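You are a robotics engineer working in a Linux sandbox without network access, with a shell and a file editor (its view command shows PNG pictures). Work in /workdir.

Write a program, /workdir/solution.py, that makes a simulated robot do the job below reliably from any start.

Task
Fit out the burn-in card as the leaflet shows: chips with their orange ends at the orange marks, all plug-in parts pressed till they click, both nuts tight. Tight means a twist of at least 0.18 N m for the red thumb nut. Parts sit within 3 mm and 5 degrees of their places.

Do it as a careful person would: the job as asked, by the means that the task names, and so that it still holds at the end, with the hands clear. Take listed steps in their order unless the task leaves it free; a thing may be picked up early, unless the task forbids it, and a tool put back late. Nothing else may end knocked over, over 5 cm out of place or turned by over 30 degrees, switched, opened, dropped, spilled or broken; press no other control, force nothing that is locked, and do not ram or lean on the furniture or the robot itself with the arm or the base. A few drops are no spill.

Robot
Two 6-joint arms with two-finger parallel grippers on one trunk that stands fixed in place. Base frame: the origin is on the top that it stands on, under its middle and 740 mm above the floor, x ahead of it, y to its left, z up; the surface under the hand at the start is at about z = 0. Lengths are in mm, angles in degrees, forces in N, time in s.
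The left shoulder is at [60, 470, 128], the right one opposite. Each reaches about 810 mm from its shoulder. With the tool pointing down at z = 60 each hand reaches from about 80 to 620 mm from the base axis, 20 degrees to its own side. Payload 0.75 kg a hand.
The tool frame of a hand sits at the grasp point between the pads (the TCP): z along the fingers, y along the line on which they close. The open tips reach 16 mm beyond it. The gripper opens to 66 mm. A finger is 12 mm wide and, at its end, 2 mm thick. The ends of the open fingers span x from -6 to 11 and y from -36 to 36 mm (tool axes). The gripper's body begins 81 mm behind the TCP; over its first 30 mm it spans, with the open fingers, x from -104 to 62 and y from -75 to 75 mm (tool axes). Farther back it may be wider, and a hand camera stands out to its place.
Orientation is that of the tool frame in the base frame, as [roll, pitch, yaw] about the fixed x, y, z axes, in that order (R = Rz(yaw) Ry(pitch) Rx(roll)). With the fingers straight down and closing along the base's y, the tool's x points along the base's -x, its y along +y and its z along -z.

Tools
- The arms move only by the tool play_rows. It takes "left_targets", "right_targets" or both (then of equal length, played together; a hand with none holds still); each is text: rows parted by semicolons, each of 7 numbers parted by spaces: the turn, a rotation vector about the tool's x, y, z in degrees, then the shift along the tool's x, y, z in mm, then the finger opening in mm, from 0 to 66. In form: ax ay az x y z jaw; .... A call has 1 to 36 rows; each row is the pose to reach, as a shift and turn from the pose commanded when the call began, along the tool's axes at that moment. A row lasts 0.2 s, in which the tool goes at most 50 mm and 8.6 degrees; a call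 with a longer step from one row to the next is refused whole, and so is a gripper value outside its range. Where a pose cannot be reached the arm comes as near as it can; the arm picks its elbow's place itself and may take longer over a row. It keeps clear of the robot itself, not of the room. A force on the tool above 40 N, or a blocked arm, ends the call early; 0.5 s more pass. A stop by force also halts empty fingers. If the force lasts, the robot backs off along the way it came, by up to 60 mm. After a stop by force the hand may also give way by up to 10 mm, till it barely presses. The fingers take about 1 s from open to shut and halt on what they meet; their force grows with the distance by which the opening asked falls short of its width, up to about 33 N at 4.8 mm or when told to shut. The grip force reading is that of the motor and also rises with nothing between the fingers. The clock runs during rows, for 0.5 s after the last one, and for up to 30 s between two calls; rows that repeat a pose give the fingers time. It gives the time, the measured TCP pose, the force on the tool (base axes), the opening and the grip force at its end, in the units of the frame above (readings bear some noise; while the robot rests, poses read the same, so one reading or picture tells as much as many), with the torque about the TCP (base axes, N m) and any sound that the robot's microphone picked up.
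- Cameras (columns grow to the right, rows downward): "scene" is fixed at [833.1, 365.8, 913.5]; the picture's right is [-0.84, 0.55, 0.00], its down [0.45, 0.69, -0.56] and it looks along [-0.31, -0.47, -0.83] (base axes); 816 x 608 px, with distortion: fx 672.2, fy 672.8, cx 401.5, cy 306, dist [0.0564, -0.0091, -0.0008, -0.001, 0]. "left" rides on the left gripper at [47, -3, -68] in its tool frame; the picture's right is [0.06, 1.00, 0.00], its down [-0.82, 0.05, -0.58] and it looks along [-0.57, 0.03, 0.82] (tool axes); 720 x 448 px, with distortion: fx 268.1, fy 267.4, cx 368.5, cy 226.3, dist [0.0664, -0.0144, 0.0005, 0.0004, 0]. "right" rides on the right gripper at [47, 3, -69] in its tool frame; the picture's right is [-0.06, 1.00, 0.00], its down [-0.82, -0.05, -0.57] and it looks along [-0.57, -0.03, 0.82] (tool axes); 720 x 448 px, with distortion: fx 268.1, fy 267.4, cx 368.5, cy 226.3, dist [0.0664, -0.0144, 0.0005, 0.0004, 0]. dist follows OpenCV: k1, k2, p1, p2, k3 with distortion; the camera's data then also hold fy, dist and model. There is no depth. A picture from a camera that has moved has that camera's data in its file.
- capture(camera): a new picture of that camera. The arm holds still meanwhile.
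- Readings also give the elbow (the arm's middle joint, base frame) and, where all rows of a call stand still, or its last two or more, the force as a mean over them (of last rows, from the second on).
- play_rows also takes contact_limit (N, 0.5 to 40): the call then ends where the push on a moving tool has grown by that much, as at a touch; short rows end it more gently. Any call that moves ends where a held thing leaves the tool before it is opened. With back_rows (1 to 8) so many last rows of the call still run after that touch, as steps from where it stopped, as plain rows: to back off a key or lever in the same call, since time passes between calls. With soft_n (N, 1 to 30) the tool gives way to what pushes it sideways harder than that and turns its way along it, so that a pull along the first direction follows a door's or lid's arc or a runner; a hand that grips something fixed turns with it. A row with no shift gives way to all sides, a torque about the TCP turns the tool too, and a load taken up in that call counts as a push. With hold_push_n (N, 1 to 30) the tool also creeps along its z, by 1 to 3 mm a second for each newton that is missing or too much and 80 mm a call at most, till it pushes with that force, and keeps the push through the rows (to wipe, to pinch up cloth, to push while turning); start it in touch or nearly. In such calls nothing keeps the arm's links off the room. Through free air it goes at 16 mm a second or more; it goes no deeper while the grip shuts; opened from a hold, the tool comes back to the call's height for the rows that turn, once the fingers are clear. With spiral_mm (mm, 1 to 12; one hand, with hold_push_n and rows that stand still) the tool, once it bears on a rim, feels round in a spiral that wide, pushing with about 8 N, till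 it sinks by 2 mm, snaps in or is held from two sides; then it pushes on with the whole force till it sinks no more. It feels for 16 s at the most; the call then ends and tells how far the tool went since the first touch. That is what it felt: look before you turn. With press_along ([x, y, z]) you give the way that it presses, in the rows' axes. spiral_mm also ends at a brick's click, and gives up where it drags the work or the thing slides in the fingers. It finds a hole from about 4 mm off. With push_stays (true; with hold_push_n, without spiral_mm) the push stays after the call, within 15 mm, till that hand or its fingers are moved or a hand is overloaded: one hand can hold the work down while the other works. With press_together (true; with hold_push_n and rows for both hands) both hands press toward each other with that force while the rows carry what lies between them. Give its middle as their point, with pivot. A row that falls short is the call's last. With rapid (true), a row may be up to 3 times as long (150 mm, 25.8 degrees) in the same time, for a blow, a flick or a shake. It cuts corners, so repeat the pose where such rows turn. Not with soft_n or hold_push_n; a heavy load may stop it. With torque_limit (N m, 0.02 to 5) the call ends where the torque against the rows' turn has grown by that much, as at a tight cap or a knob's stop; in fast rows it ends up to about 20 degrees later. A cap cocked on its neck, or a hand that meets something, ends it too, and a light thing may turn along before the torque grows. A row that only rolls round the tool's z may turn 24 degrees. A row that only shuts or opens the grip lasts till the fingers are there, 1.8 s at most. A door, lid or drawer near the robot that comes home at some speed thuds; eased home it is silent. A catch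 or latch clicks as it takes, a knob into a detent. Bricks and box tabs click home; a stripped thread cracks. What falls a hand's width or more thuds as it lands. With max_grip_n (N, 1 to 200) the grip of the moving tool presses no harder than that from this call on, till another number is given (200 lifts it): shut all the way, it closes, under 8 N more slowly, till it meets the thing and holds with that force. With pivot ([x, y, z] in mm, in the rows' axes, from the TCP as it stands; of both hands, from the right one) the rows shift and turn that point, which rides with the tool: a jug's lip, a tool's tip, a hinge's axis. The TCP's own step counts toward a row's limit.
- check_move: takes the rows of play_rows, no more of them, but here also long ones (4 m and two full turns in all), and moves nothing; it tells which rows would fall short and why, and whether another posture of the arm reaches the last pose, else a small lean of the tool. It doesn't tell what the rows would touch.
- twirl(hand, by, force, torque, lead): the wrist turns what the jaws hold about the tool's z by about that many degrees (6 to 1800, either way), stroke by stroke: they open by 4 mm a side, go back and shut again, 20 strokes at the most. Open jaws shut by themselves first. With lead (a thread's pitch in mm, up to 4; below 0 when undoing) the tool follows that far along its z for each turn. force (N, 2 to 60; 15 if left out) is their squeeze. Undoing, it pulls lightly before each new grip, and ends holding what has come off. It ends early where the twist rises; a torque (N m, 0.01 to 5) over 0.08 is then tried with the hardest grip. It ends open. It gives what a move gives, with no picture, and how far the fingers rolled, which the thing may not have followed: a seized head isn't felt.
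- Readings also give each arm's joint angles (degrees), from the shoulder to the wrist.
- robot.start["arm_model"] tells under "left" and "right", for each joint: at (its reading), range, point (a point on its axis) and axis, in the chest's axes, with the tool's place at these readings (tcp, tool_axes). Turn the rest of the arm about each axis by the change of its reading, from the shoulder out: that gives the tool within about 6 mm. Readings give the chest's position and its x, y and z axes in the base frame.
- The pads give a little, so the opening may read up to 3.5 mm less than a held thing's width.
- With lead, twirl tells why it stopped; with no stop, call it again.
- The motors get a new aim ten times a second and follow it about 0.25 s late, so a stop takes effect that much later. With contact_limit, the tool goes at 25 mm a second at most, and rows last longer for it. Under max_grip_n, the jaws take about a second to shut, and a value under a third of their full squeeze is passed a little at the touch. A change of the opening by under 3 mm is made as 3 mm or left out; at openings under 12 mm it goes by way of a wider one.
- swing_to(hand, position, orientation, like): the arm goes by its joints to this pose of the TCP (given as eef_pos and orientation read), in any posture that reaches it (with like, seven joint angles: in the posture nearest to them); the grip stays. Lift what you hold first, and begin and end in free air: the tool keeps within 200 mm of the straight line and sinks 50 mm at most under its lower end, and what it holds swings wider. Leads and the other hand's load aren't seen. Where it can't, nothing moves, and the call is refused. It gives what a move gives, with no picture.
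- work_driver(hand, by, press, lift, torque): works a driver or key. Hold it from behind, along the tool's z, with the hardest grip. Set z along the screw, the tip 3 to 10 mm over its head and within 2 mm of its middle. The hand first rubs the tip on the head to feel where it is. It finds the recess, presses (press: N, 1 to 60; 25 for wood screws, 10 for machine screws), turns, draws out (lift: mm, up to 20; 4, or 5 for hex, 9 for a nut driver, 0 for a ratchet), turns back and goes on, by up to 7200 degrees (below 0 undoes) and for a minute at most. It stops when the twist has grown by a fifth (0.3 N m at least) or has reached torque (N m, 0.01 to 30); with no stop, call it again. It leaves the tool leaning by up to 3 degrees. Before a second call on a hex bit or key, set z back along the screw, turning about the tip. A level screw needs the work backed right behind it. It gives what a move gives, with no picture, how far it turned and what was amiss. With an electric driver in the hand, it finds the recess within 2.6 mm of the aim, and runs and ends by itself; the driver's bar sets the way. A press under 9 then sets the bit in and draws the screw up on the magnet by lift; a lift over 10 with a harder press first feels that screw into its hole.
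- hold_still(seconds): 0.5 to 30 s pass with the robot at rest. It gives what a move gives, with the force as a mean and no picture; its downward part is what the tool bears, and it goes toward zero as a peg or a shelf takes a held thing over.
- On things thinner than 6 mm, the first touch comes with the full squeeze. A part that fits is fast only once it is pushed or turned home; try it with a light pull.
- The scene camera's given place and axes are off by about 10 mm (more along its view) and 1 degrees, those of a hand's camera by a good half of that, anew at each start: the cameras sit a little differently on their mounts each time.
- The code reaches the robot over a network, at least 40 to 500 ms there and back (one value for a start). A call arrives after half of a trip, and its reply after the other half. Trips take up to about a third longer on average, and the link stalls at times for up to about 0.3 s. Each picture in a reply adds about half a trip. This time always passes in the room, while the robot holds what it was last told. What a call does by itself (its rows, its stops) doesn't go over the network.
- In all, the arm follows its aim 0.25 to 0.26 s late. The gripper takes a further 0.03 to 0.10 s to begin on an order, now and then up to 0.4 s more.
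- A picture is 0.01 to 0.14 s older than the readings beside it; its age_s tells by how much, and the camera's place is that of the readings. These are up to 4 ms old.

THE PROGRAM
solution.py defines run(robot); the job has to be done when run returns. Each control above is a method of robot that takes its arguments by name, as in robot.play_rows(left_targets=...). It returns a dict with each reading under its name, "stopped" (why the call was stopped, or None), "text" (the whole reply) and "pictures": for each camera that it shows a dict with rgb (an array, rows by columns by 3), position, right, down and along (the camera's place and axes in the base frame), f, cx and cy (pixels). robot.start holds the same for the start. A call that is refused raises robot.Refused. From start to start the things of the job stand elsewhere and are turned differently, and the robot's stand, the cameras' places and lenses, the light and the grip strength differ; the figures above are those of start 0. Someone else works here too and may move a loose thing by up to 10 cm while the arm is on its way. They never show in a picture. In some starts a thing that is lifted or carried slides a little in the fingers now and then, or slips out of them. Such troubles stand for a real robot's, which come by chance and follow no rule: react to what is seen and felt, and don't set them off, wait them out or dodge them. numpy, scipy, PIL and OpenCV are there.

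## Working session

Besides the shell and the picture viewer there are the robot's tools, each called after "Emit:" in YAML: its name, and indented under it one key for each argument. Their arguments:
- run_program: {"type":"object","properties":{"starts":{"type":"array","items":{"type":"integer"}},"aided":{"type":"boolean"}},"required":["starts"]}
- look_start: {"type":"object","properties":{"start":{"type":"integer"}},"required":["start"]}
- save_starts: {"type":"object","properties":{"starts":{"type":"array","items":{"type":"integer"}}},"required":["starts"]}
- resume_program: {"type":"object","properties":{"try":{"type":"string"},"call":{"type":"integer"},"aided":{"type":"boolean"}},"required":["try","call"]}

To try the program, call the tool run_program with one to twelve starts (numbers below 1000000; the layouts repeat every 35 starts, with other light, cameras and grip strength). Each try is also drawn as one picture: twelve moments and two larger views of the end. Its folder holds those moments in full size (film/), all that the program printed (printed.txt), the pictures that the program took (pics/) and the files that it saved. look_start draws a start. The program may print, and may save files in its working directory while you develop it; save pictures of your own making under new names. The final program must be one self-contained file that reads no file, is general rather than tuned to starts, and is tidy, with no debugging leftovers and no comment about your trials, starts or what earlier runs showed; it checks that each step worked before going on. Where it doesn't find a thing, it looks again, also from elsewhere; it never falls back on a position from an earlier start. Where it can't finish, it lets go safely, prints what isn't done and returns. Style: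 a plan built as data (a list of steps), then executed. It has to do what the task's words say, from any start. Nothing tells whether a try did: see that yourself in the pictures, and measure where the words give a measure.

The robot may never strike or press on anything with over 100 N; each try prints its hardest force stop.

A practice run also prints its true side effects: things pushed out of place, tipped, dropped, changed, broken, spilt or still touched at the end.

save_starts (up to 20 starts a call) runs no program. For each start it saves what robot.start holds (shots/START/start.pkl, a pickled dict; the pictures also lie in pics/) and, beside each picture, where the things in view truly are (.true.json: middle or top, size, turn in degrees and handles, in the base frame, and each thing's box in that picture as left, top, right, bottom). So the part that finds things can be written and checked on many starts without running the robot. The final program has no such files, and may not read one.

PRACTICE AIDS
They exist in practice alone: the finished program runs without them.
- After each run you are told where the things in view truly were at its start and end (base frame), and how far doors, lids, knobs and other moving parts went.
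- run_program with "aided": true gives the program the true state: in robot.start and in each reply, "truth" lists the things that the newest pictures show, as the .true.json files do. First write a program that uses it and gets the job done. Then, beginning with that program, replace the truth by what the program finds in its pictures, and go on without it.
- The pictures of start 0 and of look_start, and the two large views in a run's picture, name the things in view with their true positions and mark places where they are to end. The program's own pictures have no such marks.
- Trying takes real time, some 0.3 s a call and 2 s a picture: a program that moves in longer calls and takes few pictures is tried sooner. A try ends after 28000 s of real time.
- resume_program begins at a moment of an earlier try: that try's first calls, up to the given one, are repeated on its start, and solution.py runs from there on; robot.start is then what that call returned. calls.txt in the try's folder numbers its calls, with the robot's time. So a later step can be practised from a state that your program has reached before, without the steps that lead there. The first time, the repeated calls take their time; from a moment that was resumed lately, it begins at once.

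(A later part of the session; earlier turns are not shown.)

```bash
cd /workdir; cat src/85_handling.py src/87_fitting.py src/88_nuts.py
```

```text
# ---------------------------------------------------------------- picking up and setting down


def centred(hold, grasp):
    """A part's pose in the hand once the pads have squared and centred it, given the grasp that was meant."""
    slide = offset(inv(grasp), hold)
    return nudge(inv(grasp), slide * (1, 0, 1, 0, 1, 0))


def descend(arm, tool, up, depth):
    """Takes the fingertips down along `up` to a pose, in stages that are short enough for the shoulder's arc.

    Gives how far they have stayed above it.
    """
    stray = depth * np.linalg.norm(unit(arm.slopes(TIP)[:3, 1]) + up)
    for height in np.linspace(depth, 0, int(stray / 2.4) + 2)[1:]:
        goal = shift(height * up) @ tool
        arm.trim(goal, TIP, .6)
        if arm.lower(carry(goal, TIP)[2], TIP) > 2.5:
            break
    return arm.height(TIP) - carry(tool, TIP)[2]


def pick(bench, part, move):
    """Takes a part, aiming by a last look at it."""
    arm, up = bench.use(move.arm.side), upward(part.pose)
    arm.travel(arm.model.joints(shift(HOVER * up) @ part.pose @ move.grasp), bench.space(), OPEN)
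    seen = sight_part(bench, part, arm.capture())
    tool = seen @ move.grasp
    depth = part.kind.solid(seen)[:, 2].max() - carry(tool, finger_points(0))[:, 2].min()
    arm.approach(tool, TIP, depth + 4, move.width + GAPE)
    left = descend(arm, tool, up, depth)
    LOG.append(dict(tag="note", what="pick", error=offset(tool @ shift(TIP), arm.tool @ shift(TIP)), depth=depth))
    if left > 2.5:
        part.oriented = False
        raise Mishap(f"the fingers met something beside the {part.kind.name}")
    arm.grip(0)
    if not -5 < arm.width - move.width < 2.5:
        arm.grip(max(arm.width, move.width) + GAPE)
        part.oriented = False
        raise Mishap(f"the fingers did not close on the {part.kind.name} as they should")
    arm.part, arm.held_width, arm.clicked = part, move.width, False
    arm.grasped = arm.hold = centred(inv(arm.tool) @ seen, move.grasp)
    bench.parts.remove(part)
    if part.kind is BAR and 12 < seen[2, 3] < 30 and not bench.fixtures:
        bench.fixtures.append(BAR.solid(shift(0, 0, -BAR.size[2]) @ seen))  # its supports
    arm.glide(shift(HOVER * up) @ tool, 12)


def sight_hold(arm, view):
    """Measures how the part sits between the fingers. It is taken to have slid only where that fits clearly better."""
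    kind, tool = arm.part.kind, arm.tool
    if arm.width < arm.held_width - 5:
        raise Mishap(f"the {kind.name} has slipped out of the fingers")
    view, axes = view.unmasked(view.pose), np.kron(np.eye(2), tool[:3, :3])

    def fit(hold, spread):
        return fit_edges([view], kind.edges, tool @ hold, axes @ np.diag(spread) ** 2 @ axes.T, (4, 3, 2, 2), least=4.)

    slides = [(x, 0, z, 0, angle, 0) for x, z, angle in steps_around(1, (4, 4, 5)) * (2.5, 2.5, 1.5 if kind is BAR else 5)]
    holds = nudge(arm.grasped, np.array(slides))
    likeliest = np.argsort(-match(view, kind, tool @ holds)[0])[:8]
    held = fit(arm.grasped, [1.5, .5, 1.5, .5, 1, .5])
    slid = max((fit(hold, [2, .5, 2, .5, 4, .5]) for hold in [arm.grasped, *holds[likeliest]]), key=lambda fit: fit.hits)
    LOG.append(dict(tag="hold", kind=kind.name, was=arm.grasped, hold=inv(tool) @ held.pose, slid=inv(tool) @ slid.pose, tool=tool, hits=[(f.hits, f.seen) for f in (held, slid)]))
    if slid.hits > 1.2 * held.hits + 3 and slid.share > .45:
        arm.grasped = arm.hold = inv(tool) @ slid.pose
    else:
        arm.hold = inv(tool) @ held.pose if held.share > .35 else arm.grasped


def sight_card(bench, arm, view):
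    """Where the card stands by a picture from close by, in the arm's own reckoning."""
    solids = [part.solid() for part in bench.parts] + ([arm.part.kind.solid(arm.tool @ arm.hold)] if arm.part else [])
    views = [view.without(solids)]
    fit = fit_edges(views, card_edges, bench.card, [1.5, 1.5, 1.5, .3, .3, .4], (7, 5, 3, 2, 2))
    if fit.share < .55:
        starts = [bench.card @ shift(x, y, 0) @ turn(2, yaw / 3) for x, y, yaw in steps_around(7, (2, 2, 1))]
        fit = best_fit(views, card_edges, starts, [6, 6, 1.5, .3, .3, 2], (10, 7, 5, 3, 2, 2), .65)
    LOG.append(dict(tag="cardfit", pose=fit.pose, hits=fit.hits, seen=fit.seen))
    if fit.share < .5 or fit.hits < 12:
        bench.card_lost = True
        raise Mishap("the card is not where it was")
    if (np.array(apart(level(fit.pose), bench.card)) > (3.5, 1)).any():
        bench.move_card(fit.pose)
    return fit.pose


def foot_of(arm):
    """The middle of the held part's lower face, in the tool's frame."""
    pose = arm.tool @ arm.hold
    up = upward(pose)
    return carry(inv(arm.tool), pose[:3, 3] + up * ((arm.part.kind.solid(pose) - pose[:3, 3]) @ up).min())


def bring(bench, arm, place, height):
    """Carries the held part to some height over a place."""
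    arm.travel(arm.model.joints(shift(0, 0, height) @ place @ inv(arm.hold)), bench.space())


def let_go(bench, arm, pose):
    """Opens the fingers and lifts the hand off the part, which is left at that pose."""
    part = arm.part
    arm.relax()
    arm.grip(arm.held_width + GAPE - 2)
    arm.part, part.pose = None, pose
    bench.parts.append(part)
    arm.rise(HOVER - 5, 8)
    return part


def set_down(bench, arm, place):
    """Stands the held part on the table or a tray."""
    bring(bench, arm, place, HOVER)
    sight_hold(arm, arm.capture())
    tool, foot = place @ inv(arm.hold), foot_of(arm)
    arm.approach(tool, foot, 6)
    arm.trim(tool, foot, 1.2)
    left = arm.lower(carry(tool, foot)[2] - 5, foot) - 5
    LOG.append(dict(tag="down", error=offset(tool, arm.tool), left=left))
    if left > 6:
        raise Mishap(f"something lies where the {arm.part.kind.name} was to be set down")
    return let_go(bench, arm, shift(offset(tool, arm.tool)[:3] * (1, 1, 0)) @ place)


def put_aside(bench, arm):
    """Sets the held part down wherever the hand can do so most easily."""
    part, space = arm.part, bench.space()
    sight_hold(arm, arm.capture())
    part.pose = arm.tool @ arm.hold
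    places = bench.places(part, anyhow=True)
    grasp = Grasps(inv(arm.hold)[None], np.array([arm.held_width]), np.zeros(1))
    for lift in (0, 4, 10):
        costs = hold_costs(arm, space, shift(0, 0, lift) @ places, grasp, .25)[:, 0]
        costs += apart(part.pose, places)[0] / 400 + (places[:, 2, 2] < .5) * (.3 + part.kind.squat)
        if np.isfinite(costs).any():
            return set_down(bench, arm, places[costs.argmin()])
    raise Mishap(f"there is nowhere to set the {part.kind.name} down")


def clear_away(bench, part, pose):
    """Moves a loose part well away from a pose. Tells whether a hand could."""
    inspect(bench, part)
    places = bench.places(part, anyhow=True)
    move = plan_move(list(bench.arms.values()), bench.space(part), part, places[apart(pose, places)[0] > 120], [], .25)
    if move:
        pick(bench, part, move)
        set_down(bench, move.arm, move.place)
    return bool(move)


def loose_parts(bench, pose):
    """The parts that are not fitted yet, nearest to a pose first."""
    return sorted((part for part in bench.parts if not part.site), key=lambda part: apart(part.pose, pose)[0])


def fetch(bench, kind, seat):
    """Brings a loose part into a hand in a grasp that suits a seat. Gives the arm, and the seat as that grasp turns it."""
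    for part in loose_parts(bench, bench.card @ seat)[::-1]:
        if part.kind is not kind and bench.on_card(part.pose[:3, 3]):
            clear_away(bench, part, bench.card)
    loose = [part for part in loose_parts(bench, bench.card @ seat) if part.kind is kind]
    if not loose:
        raise Mishap(f"the {kind.name} is not to be found")
    loose = [part for part in loose if bench.on_card(part.pose[:3, 3])] or loose
    for part in loose:
        for _ in range(6):
            inspect(bench, part)
            goals = bench.card @ seat @ kind.equals
            move = plan_move(list(bench.arms.values()), bench.space(part), part, goals, bench.places(part), 1.)
            LOG.append(dict(tag="move", kind=kind.name, pose=part.pose, move=move and (move.arm.side, move.grasp, move.width, move.place, move.final, move.cost)))
            if move is None:
                break
            pick(bench, part, move)
            if move.final:
                return move.arm, inv(bench.card) @ move.place
            set_down(bench, move.arm, move.place)
    neighbours = [part for part in loose_parts(bench, loose[0].pose)[1:3] if part.kind is not BAR]
    any(clear_away(bench, part, loose[0].pose) for part in neighbours)
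    raise Mishap(f"no hand can get at the {kind.name}")


# ---------------------------------------------------------------- fitting parts to the card

GAP = 3.5  # how far over a rim or a stud a part is lined up
HOPS = ((0, 0), (0, 0), (1, 0), (-1, 0), (0, .9), (0, -.9), (1, .9), (-1, -.9), (1, -.9), (-1, .9), (2, 0), (-2, 0))
HELD_PUSHES, BARE_PUSHES = (14, 18, 21, 24), (12, 17, 21, 25, 28, 31, 34, 38)


def line_up(bench, arm, seat, rim):
    """Holds the part just over a rim that lies that high above its seat. Gives the tool's pose for the seat itself."""
    for _ in range(4):
        view, before = arm.capture(), arm.tool
        sight_hold(arm, view)
        tool = sight_card(bench, arm, view) @ seat @ inv(arm.hold)
        arm.approach(shift(0, 0, rim) @ tool, foot_of(arm), GAP)
        if apart(before, arm.tool)[0] < 4:
            return tool
    raise Mishap(f"the {arm.part.kind.name} does not line up with its place")


def proud(arm, place):
    """How far the held part's highest corner is from being down at a place."""
    return (arm.part.kind.solid(arm.tool @ arm.hold) - arm.part.kind.solid(place))[:, 2].max()


def entries(bench, arm, seat, rim, push=0):
    """Lowers the held part past a rim, feeling for the way in. Yields its place whenever it seems to have entered."""
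    bring(bench, arm, bench.card @ seat, rim + 22)
    for along, across in HOPS:
        tool, foot = line_up(bench, arm, seat, rim), foot_of(arm)
        place, floor, sideways = tool @ arm.hold, carry(tool, foot)[2], unit(tool[:3, 1] * (1, 1, 0))
        tool = shift(across * sideways + along * np.cross(sideways, Z) + rim * Z) @ tool
        arm.trim(tool, foot, turning=min(2, arm.part.kind.size[0] / 57))
        LOG.append(dict(tag="line", hop=(along, across), error=offset(tool @ shift(foot), arm.tool @ shift(foot))))
        arm.lower(floor + rim - (4 if push else 6), foot)
        touch, aim = arm.height(foot) - floor, arm.aim
        LOG.append(dict(tag="touch", below=rim - touch, error=offset(tool @ shift(foot), arm.tool @ shift(foot))))
        if push:
            arm.press(arm.tool, push, foot)
        sight_hold(arm, arm.capture())
        LOG.append(dict(tag="touch", below=rim - arm.height(foot) + floor, corner=rim - proud(arm, place), error=offset(tool @ shift(foot), arm.tool @ shift(foot)), clicked=arm.clicked))
        if arm.clicked or proud(arm, place) < rim - (.7 if push else 2.5):
            yield place
        arm.ease(aim, rest=0)
        arm.hang(floor + rim + GAP, foot)


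def press_home(arm, point, pushes):
    """Presses harder and harder, till a click is heard, the tool strays, or the force nears that of a stop."""
    contact = arm.tool
    for force in pushes:
        if arm.clicked or np.linalg.norm(arm.force) > 35:
            break
        arm.press(contact, force, point)
        strayed = carry(arm.tool, point) - carry(contact, point)
        LOG.append(dict(tag="press", force=force, strayed=strayed, read=arm.force, clicked=arm.clicked))
        if np.linalg.norm(strayed[:2]) > 1.8 or strayed[2] < -8:
            break


def sight_seat(bench, arm, part, seat):
    """Measures a part on the card. Gives how it is nudged off its seat, or None where the picture does not show it."""
    view = arm.capture()
    card = sight_card(bench, arm, view)
    part.pose = card @ inv(bench.card) @ part.pose
    seen = measure(bench, part, view, (1.5, 1.5, .7, .5, .5, 2))
    part.pose = bench.card @ inv(card) @ (part.pose if seen is None else seen)
    LOG.append(dict(tag="off", error=None if seen is None else offset(card @ seat, seen)))
    return None if seen is None else offset(card @ seat, seen)


def tamp(bench, part):
    """Presses a part that stands in its socket with the shut fingertips. Tells whether it clicked."""
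    pokes, arms = Grasps.pokes(part.kind), list(bench.arms.values())
    costs = np.array([hold_costs(arm, bench.space(part), part.pose[None], pokes, 2.)[0] for arm in arms])
    which, how = np.unravel_index(costs.argmin(), costs.shape)
    arm, poke = bench.use(arms[which].side), inv(bench.card) @ part.pose @ pokes.poses[how]
    arm.travel(arm.model.joints(shift(0, 0, HOVER) @ bench.card @ poke), bench.space(), OPEN)
    tool, arm.clicked = sight_card(bench, arm, arm.capture()) @ poke, False
    arm.grip(0)
    arm.approach(tool, TIP, 6)
    arm.trim(tool, TIP, .5)
    left = arm.lower(carry(tool, TIP)[2] - 5, TIP) - 5
    LOG.append(dict(tag="note", what="tamp", left=left, lean=np.degrees(np.arccos(-tool[2, 2]))))
    if -3.5 < left < 4:
        with contextlib.suppress(Mishap):  # a stop by force does no harm here
            press_home(arm, TIP, BARE_PUSHES)
    arm.relax()
    arm.rise(HOVER, 8)
    return arm.clicked


def plug_in(bench, step):
    """Sets a part into its socket and presses it till it clicks."""
    arm, seat = fetch(bench, step.kind, step.seat)
    for place in entries(bench, arm, seat, step.rim, 10):
        with contextlib.suppress(Mishap):
            press_home(arm, foot_of(arm), HELD_PUSHES)
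        left = proud(arm, place)
        LOG.append(dict(tag="note", what="pressed", left=left, clicked=arm.clicked))
        if arm.clicked or left < step.rim - 2:
            part = let_go(bench, arm, shift(0, 0, 0 if arm.clicked else left) @ bench.card @ seat)
            if not (arm.clicked or tamp(bench, part)):
                part.oriented = False
                break
            part.pose, part.site = bench.card @ seat, step.name
            return
    raise Mishap(f"the {step.kind.name} does not click into {step.name}")


def lay_on(bench, step):
    """Lowers a part over what is to keep it in place, lets go, and sees that it sits right."""
    arm, seat = fetch(bench, step.kind, step.seat)
    for place in entries(bench, arm, seat, step.rim):
        foot = foot_of(arm)
        arm.lower(carry(place @ inv(arm.hold), foot)[2] - 3, foot)
        LOG.append(dict(tag="note", what="laid", left=proud(arm, place), error=offset(place, arm.tool @ arm.hold)))
        if offset(place, arm.tool @ arm.hold)[2] < 2.5:
            part = let_go(bench, arm, bench.card @ seat)
            off = sight_seat(bench, arm, part, seat)
            if off is None or np.linalg.norm(off[:3]) > 2.6 or np.linalg.norm(off[3:5 + (step.kind is not NUT)]) > 4:
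                part.oriented = False
                raise Mishap(f"the {step.kind.name} does not sit right")
            part.site = step.name
            return
    raise Mishap(f"the {step.kind.name} does not go down at {step.name}")


# ---------------------------------------------------------------- turning the nuts

ROLL = np.eye(6)[5]
STROKE = (-160., 160.)
PITCH = 1.25
NUT_GRASP = TIP * Z - 5 * Z  # the point of the tool that goes to the middle of a nut


def stand_over(bench, nut):
    """Sets open fingers around a nut on its stud, as upright as an arm can, with the wrist's roll on the stud's axis."""
    lean, azimuth = (v.ravel() for v in np.meshgrid(np.arange(0, 31, 2), np.arange(0, 360, 20)))
    stances = turn(2, azimuth) @ turn(1, 180 + lean) @ shift(-NUT_GRASP)
    centre, space, options = carry(inv(bench.card), nut.pose[:3, 3]), bench.space(nut), []
    for arm in bench.arms.values():
        q = arm.model.joints(shift(nut.pose[:3, 3]) @ stances) * (1 - ROLL)
        for k in np.nonzero(within_limits(q, 4))[0]:
            options.append((lean[k] + 8 * ramp(q[k, 2], 50, 20) + 8 * ramp(q[k, 4], 30, 8), arm, stances[k], q[k]))
    for _, arm, stance, q in sorted(options, key=lambda option: option[0]):
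        frames = arm.model.frames(q + np.arange(0, 360, 30)[:, None] * ROLL)
        if (space.clearance(frames, finger_points(NUT.size[0] + GAPE)[:1], 0) > -2).all():
            break
    else:
        raise Mishap("no hand can stand over the nut")
    arm, q = bench.use(arm.side), q + STROKE[0] * ROLL
    stance = shift(-nut.pose[:3, 3]) @ arm.model.tool(q)
    arm.travel(q - 5 * SHOULDER, bench.space(), OPEN)
    tool = shift(carry(sight_card(bench, arm, arm.capture()), centre)) @ stance
    LOG.append(dict(tag="note", what="stance", side=arm.side, q=q, lean=np.degrees(np.arccos(-tool[2, 2]))))
    arm.approach(tool, TIP, 18, NUT.size[0] + GAPE)
    if descend(arm, tool, Z, 14) > 3:
        raise Mishap("the fingers met something beside the nut")
    return arm


def wind(arm, angle):
    """Rolls the wrist's aim to an angle. Gives the twist that is left in the joint, in N m."""
    arm.play([np.where(ROLL, angle, arm.aim)], rest=1)
    return np.radians(arm.aim - arm.q - arm.lag(arm.q, True))[5] * arm.STIFFNESS[5]


def run_down(bench, step):
    """Turns a nut with a grip so light that it slips once the nut has met the bar."""
    nut = next(part for part in bench.parts if part.site == step.after)
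    arm = stand_over(bench, nut)
    checkpoint(bench, "over " + step.name)
    floor = carry(bench.card, step.seat[:3, 3])[2]
    for stroke in range(12):
        arm.grip(0, 7)
        width = arm.width
        arm.lower(max(arm.height(NUT_GRASP) - PITCH, floor), NUT_GRASP)
        twists = [wind(arm, angle) for angle in np.linspace(*STROKE, 5)[1:]]
        trace("stroke", stroke, np.round(twists, 3).tolist(), "w %.1f %.1f" % (width, arm.width), offset(nut.pose, arm.tool @ shift(NUT_GRASP))[:3], [t["centre"] for t in SPY.truth or [] if "nut" in t["name"]])
        arm.grip(NUT.size[0] + GAPE - 2)
        wind(arm, STROKE[0])
        arm.capture()
        if min(twists[-2:]) > .06:
            break
    checkpoint(bench, "down " + step.name)
    arm.grip(0)
    for _ in range(25):
        before = arm.q[5]
        twist_left = wind(arm, arm.q[5] + 3)
        trace("tighten %.2f %.3f" % (arm.q[5] - before, twist_left))
        if twist_left > .3:
            break
    arm.relax()
    arm.grip(NUT.size[0] + GAPE - 2)
    arm.rise(HOVER, 8)
    nut.pose = bench.card @ step.seat
    sight_seat(bench, arm, nut, step.seat)
```

```bash
cd /workdir; cat src/80_bench.py src/90_plan.py dev/spy.py dev/full.py
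```

```text
# ---------------------------------------------------------------- the workplace

PARKED = {"left": np.array([25, -20, 95, 0, 100, 0.]), "right": np.array([-25, -20, 95, 0, 100, 0.])}


class Bench:
    """The robot and all that it knows about its table. The card's pose anchors the frame of every measurement."""

    def __init__(self, robot):
        self.robot = robot
        self.arms = {side: Arm(robot, side) for side in ("left", "right")}
        self.card = self.leaflet = self.table = self.scene_pose = self.active = None
        self.trays, self.parts, self.fixtures = [], [], []
        self.lost = []  # where parts have gone missing
        self.card_lost = False
        self.done = set()  # names of steps

    def space(self, without=None):
        solids = card_solids(self.card) + leaflet_solids(self.leaflet) + self.fixtures
        solids += [solid for tray in self.trays for solid in tray_solids(*tray)]
        solids += [part.solid() for part in self.parts if part is not without]
        ring = carry(turn(2, np.arange(0, 360, 30)), [X])[:, 0]
        bases = [arm.model.base()[:3, 3] * (1, 1, 0) + radius * ring + top * Z
                 for arm in self.arms.values() for radius, top in ((104, 25), (78, 170))]
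        return Space(solids, bases)

    def places(self, part, anyhow=False):
        """Poses in which a part can be set down for a new grasp: on flat ground, with room around it."""
        kind, (x, y), space = part.kind, self.card[:2, 3], self.space(part)
        rests = [np.eye(4)]
        if kind is not BAR and (anyhow or not kind.squat or part.pose[2, 2] < -.5):
            rests += [turn(axis, angle) for axis in range(1 + anyhow) for angle in (90, -90)]
        room, count, spacing = (20, 300, 15) if kind is BAR else (kind.size[:2].max() / 2 + 13, 20, 70)
        poses = resting_poses(kind, space.open_spots((x - 220, y - 400), (x + 120, y + 400), room, count, spacing), rests)
        poses = poses[space.above(carry(poses, kind.rims.only(slice(None, None, 3)).points), 9) > -9.5]
        return (poses[:100, None] @ kind.equals[:2]).reshape(-1, 4, 4) if kind is BAR else poses

    def forget(self, part):
        """Notes that a part is no longer where it was."""
        self.parts.remove(part)
        self.done.discard(part.site)
        self.lost.append(part.pose[:3, 3])

    def move_card(self, pose):
        """Notes that the card stands elsewhere now, with all that is on it."""
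        for part in self.parts:
            if self.on_card(part.pose[:3, 3]):
                part.pose = level(pose) @ inv(self.card) @ part.pose
        self.card = level(pose)

    def find_card_again(self):
        self.use(None)
        fit = find_card(self.scene(), .4)
        if fit is None:
            raise Mishap("the card is not to be seen")
        self.move_card(fit.pose)
        self.card_lost = False

    def clear_view(self):
        """Lifts both hands off the table's middle before anything on it is known."""
        for arm in self.arms.values():
            arm.aim = arm.q - 8 * SHOULDER
            arm.regain_aim()
            arm.travel(PARKED[arm.side], Space([block(shift(250, 0, 100), (300, 700, 200))]))

    def scene(self):
        view = View(self.robot.capture(camera="scene")["pictures"]["scene"])
        view.pose = view.pose if self.scene_pose is None else self.scene_pose
        return view

    def take_bearings(self):
        view = self.scene()
        fit = find_card(view, .55)
        if fit is None:
            raise Mishap("the card is not to be seen")
        sight = fit.pose[:3, 3] - view.eye
        self.card = level(shift(-sight * fit.pose[2, 3] / sight[2]) @ fit.pose)
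        view.pose = self.scene_pose = self.card @ inv(fit.pose) @ view.pose
        self.leaflet, self.trays, self.table = find_leaflet(view), find_trays(view), find_table(view, self.card)
        if self.leaflet is None:
            raise Mishap("the leaflet is not to be seen")

    def use(self, side):
        """Gives one arm the table to itself, or parks both."""
        for arm in self.arms.values():
            if arm.side != side and np.abs(arm.q - PARKED[arm.side]).max() > 5:
                arm.travel(PARKED[arm.side], self.space())
        self.active = self.arms.get(side)
        return self.active

    def learn_fingers(self, arm, view):
        """Finds where the camera sits on the hand."""
        edges = finger_edges(view.opening)
        bare = view.unmasked(arm.model.mount())
        starts = shift(steps_around(6) if not arm.model.finger_sights else np.zeros((1, 3)))
        radii = (3, 2) if arm.model.finger_sights else (16, 10, 6, 4, 3, 2)
        fit = best_fit([bare], lambda eye: edges, starts, [6, 6, 6, .6, .6, .6], radii, .9, least=6., prior=np.eye(4))
        if fit.hits >= 48:
            arm.model.add_fingers(bare, fit)
            arm.place_view(view)

    def learn_card(self, arm, view):
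        """Improves an arm's calibration by a picture of the card. Gives the fit, or None where it is poor."""
        known = len(arm.model.card_sights)
        turns = steps_around(3, (3, 3, 0) if known < 2 else (1, 1, 0) if known < 6 else (0, 0, 0))
        starts = [view.pose @ twist([0, 0, 0, *step]) @ inv(view.pose) @ self.card for step in turns]
        radii, spread = ((14, 10, 6, 4, 3, 2, 2), [30, 30, 30, 6, 6, 6]) if known < 6 else ((5, 3, 2, 2), [4, 4, 4, 1, 1, 1])
        fit = best_fit([view], card_edges, starts, spread, radii, .8)
        if fit.share < .65 or fit.hits < 60:
            return None
        arm.model.add_card(view.q, view, fit, self.card)
        arm.place_view(view)
        return fit

    def calibrate(self, side, count=9):
        """Shows the card to a hand's camera from postures that differ as much as they can."""
        arm, space = self.use(side), self.space()
        target = carry(self.card, (0, 40 * np.sign(arm.shoulder[1]), BOARD_Z))
        visited = []
        while len(arm.model.card_sights) < count:
            if len(visited) > 2 * count:
                raise Mishap(f"the {side} camera does not make out the card")
            settled = len(arm.model.card_sights) >= 3
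            options = [arm.viewpoints(target, distance, (0, 15, 30, 45), space, 25 if settled else 55)
                       for distance in (200, 260, 330)]
            q, sights = (np.vstack(column) for column in zip(*options))
            novelty = np.min([np.linalg.norm((q - old) * (2, 2, 1, 1, 1, .4), axis=1) for old in visited], 0) if visited else 0
            visited.append(q[np.argmax(novelty * (.3 + settled) - 60 * sights[:, 2] - .15 * np.abs(q - arm.q).max(1))])
            arm.travel(visited[-1], space, OPEN if len(visited) % 3 else 30., 20 if settled else 45)
            view = arm.capture()
            self.learn_fingers(arm, view)
            self.learn_card(arm, view)

    def ground(self, point, kind):
        """How a part may rest near a point: as pairs of a tilt and the height of its lowest corner."""
        ways = [(np.eye(4), 0.)]
        for pose, size in self.trays:
            local = carry(inv(pose), point)[:2]
            beyond = np.abs(local) - np.array(size) / 2
            ways[0] = (np.eye(4), TRAY_FLOOR) if beyond.max() < 0 else ways[0]
            axis = int(beyond.argmax())
            if abs(beyond.max() + 2) < .6 * kind.size[0] + 4:
                hinge = np.cross(Z, pose[:3, axis] * np.sign(local[axis]))
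                ways += [(twist([0, 0, 0, *hinge * angle]), height) for angle, height in ((-6, TRAY_FLOOR), (17, 0), (25, 0))]
        return ways

    def on_card(self, point):
        return (np.abs(carry(inv(self.card), point)) < np.array(CARD_SIZE) / 2)[:2].all()

    def on_table(self, point):
        """Whether a loose part is to be expected at a point: not on the leaflet, an arm's base or the card."""
        leaflet = carry(inv(self.leaflet), point)
        return (cv2.pointPolygonTest(self.table, tuple(point[:2]), True) > -5 and not self.on_card(point)
                and not (leaflet[0] < 0 and abs(leaflet[1]) < 210)
                and all(np.linalg.norm((point - arm.model.base()[:3, 3])[:2]) > 95 for arm in self.arms.values()))

    def unobstructed(self, view, part=None):
        """A picture without the card, the leaflet and the known parts; or without those that may hide or mimic one part."""
        solids = [card_solids(self.card)[0], np.vstack(leaflet_solids(self.leaflet))]
        if part is None:
            return view.without(solids + [other.solid() for other in self.parts])
        solids = solids[not self.on_table(part.pose[:3, 3]):]
        distance = np.linalg.norm(part.pose[:3, 3] - view.eye)
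        return view.without(solids + [other.solid() for other in self.parts if other is not part and (
            other.kind.colour == part.kind.colour or np.linalg.norm(other.pose[:3, 3] - view.eye) < distance)])

    def missing(self):
        """How many parts of each kind are neither in sight nor in a hand."""
        known = [part.kind for part in self.parts] + [arm.part.kind for arm in self.arms.values() if arm.part]
        return {kind: kind.count - known.count(kind) for kind in KINDS if known.count(kind) < kind.count}

    def at_rest(self, kind, pose):
        """A measured pose, set level on the table or a tray if it nearly is so."""
        up, floor = upward(pose), self.ground(pose[:3, 3], kind)[0][1]
        if kind.flips and pose[2, 2] < -.5:
            pose = pose @ turn(0, 180)
        lowest = kind.solid(pose)[:, 2].min()
        if up[2] < np.cos(np.radians(4)) or kind is BAR:
            return shift(0, 0, max(0, -lowest)) @ pose
        pose = nudge(pose, [0, 0, 0, *np.degrees(np.cross(up, Z))])
        return kind.set_on(pose, floor) if lowest < floor + 2.5 else pose


# ---------------------------------------------------------------- the plan

TRIES = 8  # for each step


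@dataclass(eq=False)
class Step:
    """One line of the plan."""
    name: str
    action: callable
    kind: Kind = None
    seat: np.ndarray = None  # the pose of the fitted part in the card's frame
    rim: float = 0.  # how high over its seat the part meets what keeps it in place
    after: str = None  # the step whose work this one finishes

    def __str__(self):
        return f"{self.kind.name} at {self.name}" if self.kind else self.name


def seat_of(kind, place, foot, yaw=0):
    return shift(*place[:2], BOARD_Z + foot - kind.foot) @ turn(2, yaw)


def plugging(name, kind, foot=1.4, yaw=0):
    return Step(name, plug_in, kind, seat_of(kind, SOCKETS[name], foot, yaw), SOCKETS[name][4] - foot)


def laying(name, kind, place, foot, rim, yaw=0):
    """The heights of the part's foot and of the rim count from the board."""
    return Step(name, lay_on, kind, seat_of(kind, place, foot, yaw), rim - foot)


def find_bearings(bench, _):
    bench.clear_view()
    bench.take_bearings()


def calibrate(bench, step):
    bench.calibrate(step.name.split()[1])


def find_all(bench, _):
    recognise(bench, list(survey(bench)))
    search(bench)


PLAN = [
    Step("find the card", find_bearings),
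    Step("calibrate left arm", calibrate),
    Step("calibrate right arm", calibrate),
    Step("find the parts", find_all),
    *[plugging(name, CHIP, foot=.7) for name in ("U1", "U2", "U3", "U4")],
    *[laying(f"the top of {name}", SINK, SOCKETS[name], 10.4, 15.5) for name in ("U1", "U2", "U3", "U4")],
    laying("the studs", BAR, np.mean(list(STUDS.values()), 0), 38.4, STUD_TOP - BOARD_Z, yaw=90),
    *[step for name, place in STUDS.items() for step in (
        laying(name, NUT, place, 55.4, STUD_TOP - BOARD_Z),
        Step(f"run the nut at {name} down", run_down, seat=seat_of(NUT, place, 48.4), after=name))],
    plugging("R1", YELLOW_LOAD),
    plugging("R2", RED_LOAD),
    plugging("R3", WHITE_LOAD),
    plugging("R4", BLUE_LOAD),
    plugging("F1", FUSE, yaw=90),
    plugging("F2", FUSE, yaw=90),
    plugging("K1", RELAY, yaw=90),
    plugging("J1", PLUG),
    plugging("J2", PLUG),
]


def recover(bench):
    """Gets the hands empty and into free air, and looks for whatever is missing."""
    arm = max(bench.arms.values(), key=lambda arm: (bool(arm.part), arm is bench.active))
    if bench.card is None or bench.leaflet is None:
        return
    if arm.part:
        arm.relax()
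        arm.grip(0)
        if arm.width < arm.held_width - 5:
            bench.lost.append((arm.tool @ arm.hold)[:3, 3])
            arm.part = None
    if carry(arm.tool, TIP)[2] < STUD_TOP + 20:
        arm.rise(HOVER, 8)
    if bench.card_lost:
        bench.find_card_again()
    if arm.part:
        put_aside(bench, bench.use(arm.side))
    if bench.missing() and "find the parts" in bench.done:
        search(bench)


def run(robot):
    bench, mishaps, troubled = Bench(robot), collections.Counter(), False
    while undone := [step for step in PLAN if step.name not in bench.done]:
        step = undone[0]
        try:
            if troubled:
                recover(bench)
            troubled = False
            step.action(bench, step)
            bench.done.add(step.name)
        except (Mishap, robot.Refused) as mishap:
            print(f"{step}: {mishap}")
            mishaps[step], troubled = mishaps[step] + 1, True
            if mishaps[step] >= TRIES:
                break
    bench.use(None)


# ================================================================ DEV
import os, pickle, sys, time, traceback
np.set_printoptions(precision=1, suppress=True, linewidth=200)
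TRACE = open("trace.txt", "w", buffering=1)
def trace(*a): print("%d %.0fs" % (SPY.n, SPY.t), *a, file=TRACE)
class Log:
    def __init__(s, name): s.f = open(name, "wb")
    def append(s, d):
        d.setdefault("n", SPY.n); pickle.dump(d, s.f); s.f.flush(); t = d.get("tag")
        ln = lambda T: np.degrees(np.arccos(np.clip(-T[2, 2], -1, 1)))
        if t == "move":
            m = d["move"]; trace("move", d["kind"], d["pose"][:3, 3], "z", d["pose"][:3, 2], *(("NONE",) if m is None else (m[0], "w%d" % m[2], carry(m[1], TIP), "%.0f>%.0f c%.1f" % (ln(d["pose"] @ m[1]), ln(m[3] @ m[1]), m[5]), "final" if m[4] else m[3][:3, 3])))
        elif t == "hold": trace("  hold", offset(d["was"], d["hold"]), offset(d["was"], d["slid"]), d["hits"])
        elif t == "cardfit": trace("  card", offset(BENCH[0].card, d["pose"]), d["hits"], d["seen"])
        elif t in ("line", "touch", "press", "down", "off", "label", "note"): trace("  " + t, *["%s=%s" % (k, round(v, 1) if isinstance(v, float) else np.round(v * 100) if k == "contrast" else v) for k, v in d.items() if k not in ("tag", "n")])
class Spy:
    n = t = 0; truth = None
    def attach(s, robot):
        s.r = robot; s.start = robot.start; s.Refused = robot.Refused; s.truth = robot.start.get("truth")
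    def __getattr__(s, name):
        def call(**k):
            s.n += 1
            r = getattr(s.r, name)(**k)
            s.truth = r.get("truth", s.truth); s.t = r.get("time", s.t)
            extra = [l for l in r["text"].split("\n") if l and not l.startswith(("left", "right", "time", "chest", "truth", "stops so far"))] if name != "capture" else []
            if extra: trace("TEXT", name, extra)
            if r.get("stopped"): trace("STOP", name, r["stopped"])
            return r
        return call
SPY = Spy(); LOG = Log("log.pkl"); CALLS = Log("calls.pkl")
_play = Arm.play
def spy_play(self, aims, jaw=None, rest=0, **o):
    q0 = self.q.copy()
    try: return _play(self, aims, jaw, rest, **o)
    finally: CALLS.append(dict(side=self.side, q0=q0, q=self.q.copy(), aims=np.array(aims), force=self.force, width=self.width, extra=sys._getframe(1).f_code.co_name + "<" + sys._getframe(2).f_code.co_name + "<" + sys._getframe(3).f_code.co_name, tool=self.tool))
Arm.play = spy_play
def keep(tag, view, **more):
    LOG.append(dict(tag=tag, jpg=cv2.imencode(".jpg", view.rgb, [cv2.IMWRITE_JPEG_QUALITY, 98, cv2.IMWRITE_JPEG_SAMPLING_FACTOR, cv2.IMWRITE_JPEG_SAMPLING_FACTOR_444])[1], pose=view.pose.copy(), free=cv2.imencode(".png", view.free)[1], focal=view.focal, centre=view.centre, dist=view.dist, **more))
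_cap = Arm.capture
def spy_cap(self):
    q0 = self.q.copy(); v = _cap(self)
    keep("view", v, side=self.side, q=self.q.copy(), q0=q0, tool=self.tool, opening=v.opening, who=sys._getframe(1).f_code.co_name, who2=sys._getframe(2).f_code.co_name,
         parts=[(p.kind.name, p.pose.copy(), p.site) for p in BENCH[0].parts], held=self.part and (self.part.kind.name, self.grasped), truth=SPY.truth)
    return v
Arm.capture = spy_cap
_scene = Bench.scene
def spy_scene(b):
    v = _scene(b); keep("scene", v, who=sys._getframe(1).f_code.co_name, parts=[(p.kind.name, p.pose.copy(), p.site) for p in b.parts], truth=SPY.truth); return v
Bench.scene = spy_scene
BENCH = []
_bear = Bench.take_bearings
def spy_bear(b):
    _bear(b); LOG.append(dict(tag="room", card=b.card, leaflet=b.leaflet, trays=b.trays, table=b.table, scene=b.scene_pose, fixtures=b.fixtures, truth=SPY.truth))
Bench.take_bearings = spy_bear
def state(b):
    part = lambda p: p and (p.kind.name, p.pose, p.oriented, p.site)
    return dict(n=SPY.n, parts=[part(p) for p in b.parts], active=b.active and b.active.side, bench={k: v for k, v in vars(b).items() if k not in ("robot", "arms", "parts", "active")},
                arms={s: dict(part=part(a.part), model=vars(a.model), rest={k: v for k, v in vars(a).items() if k not in ("robot", "part", "model")}) for s, a in b.arms.items()})
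def restore(s, robot):
    K = {k.name: k for k in KINDS}; part = lambda p: p and Part(K[p[0]], *p[1:])
    b = Bench.__new__(Bench); vars(b).update(s["bench"], robot=robot, parts=[part(p) for p in s["parts"]], arms={})
    for side, d in s["arms"].items():
        a = b.arms[side] = Arm.__new__(Arm); a.model = Calibration.__new__(Calibration); vars(a.model).update(d["model"]); vars(a).update(d["rest"], robot=robot, part=part(d["part"]))
    b.active = b.arms.get(s["active"]); return b
STATES = open("states.pkl", "wb")
def checkpoint(b, name): pickle.dump((name, state(b)), STATES); STATES.flush(); trace("==", name)
def records(path):
    with open(path, "rb") as f:
        while True:
            try: yield pickle.load(f)
            except EOFError: return
def begin(robot):
    SPY.attach(robot)
    if os.path.exists("/workdir/resume.txt") and robot.start["time"] > 0:
        name, n = open("/workdir/resume.txt").read().split()
        s = [s for _, s in records(f"/workdir/runs/{name}/states.pkl") if s["n"] == int(n)][-1]; b = restore(s, SPY); SPY.n = s["n"]
        LOG.append(dict(tag="room", card=b.card, leaflet=b.leaflet, trays=b.trays, table=b.table, scene=b.scene_pose, truth=None))
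    else: b = Bench(SPY)
    BENCH.append(b); return b
SKIP = ()
def run(robot):
    t0 = time.time(); bench, mishaps, troubled, failed = begin(robot), collections.Counter(), False, []
    try:
        while undone := [step for step in PLAN if step.name not in bench.done and step not in failed and step.name not in SKIP]:
            step = undone[0]
            try:
                if troubled: checkpoint(bench, "recover"); recover(bench)
                troubled = False
                checkpoint(bench, str(step))
                step.action(bench, step)
                bench.done.add(step.name)
            except (Mishap, robot.Refused) as mishap:
                print(SPY.n, step.name[-6:], str(mishap)[:70]); trace("MISHAP", mishap)
                mishaps[step], troubled = mishaps[step] + 1, True
                if mishaps[step] >= 4: failed.append(step)
                if len(failed) > 3: break
        bench.use(None)
    except Exception:
        traceback.print_exc(file=TRACE); print(traceback.format_exc()[-300:])
    checkpoint(bench, "end"); print("FAILED" if failed else "ok", [s.name for s in failed], "calls", SPY.n, "sim %d real %d cpu %d" % (SPY.t, time.time() - t0, time.process_time()))
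```

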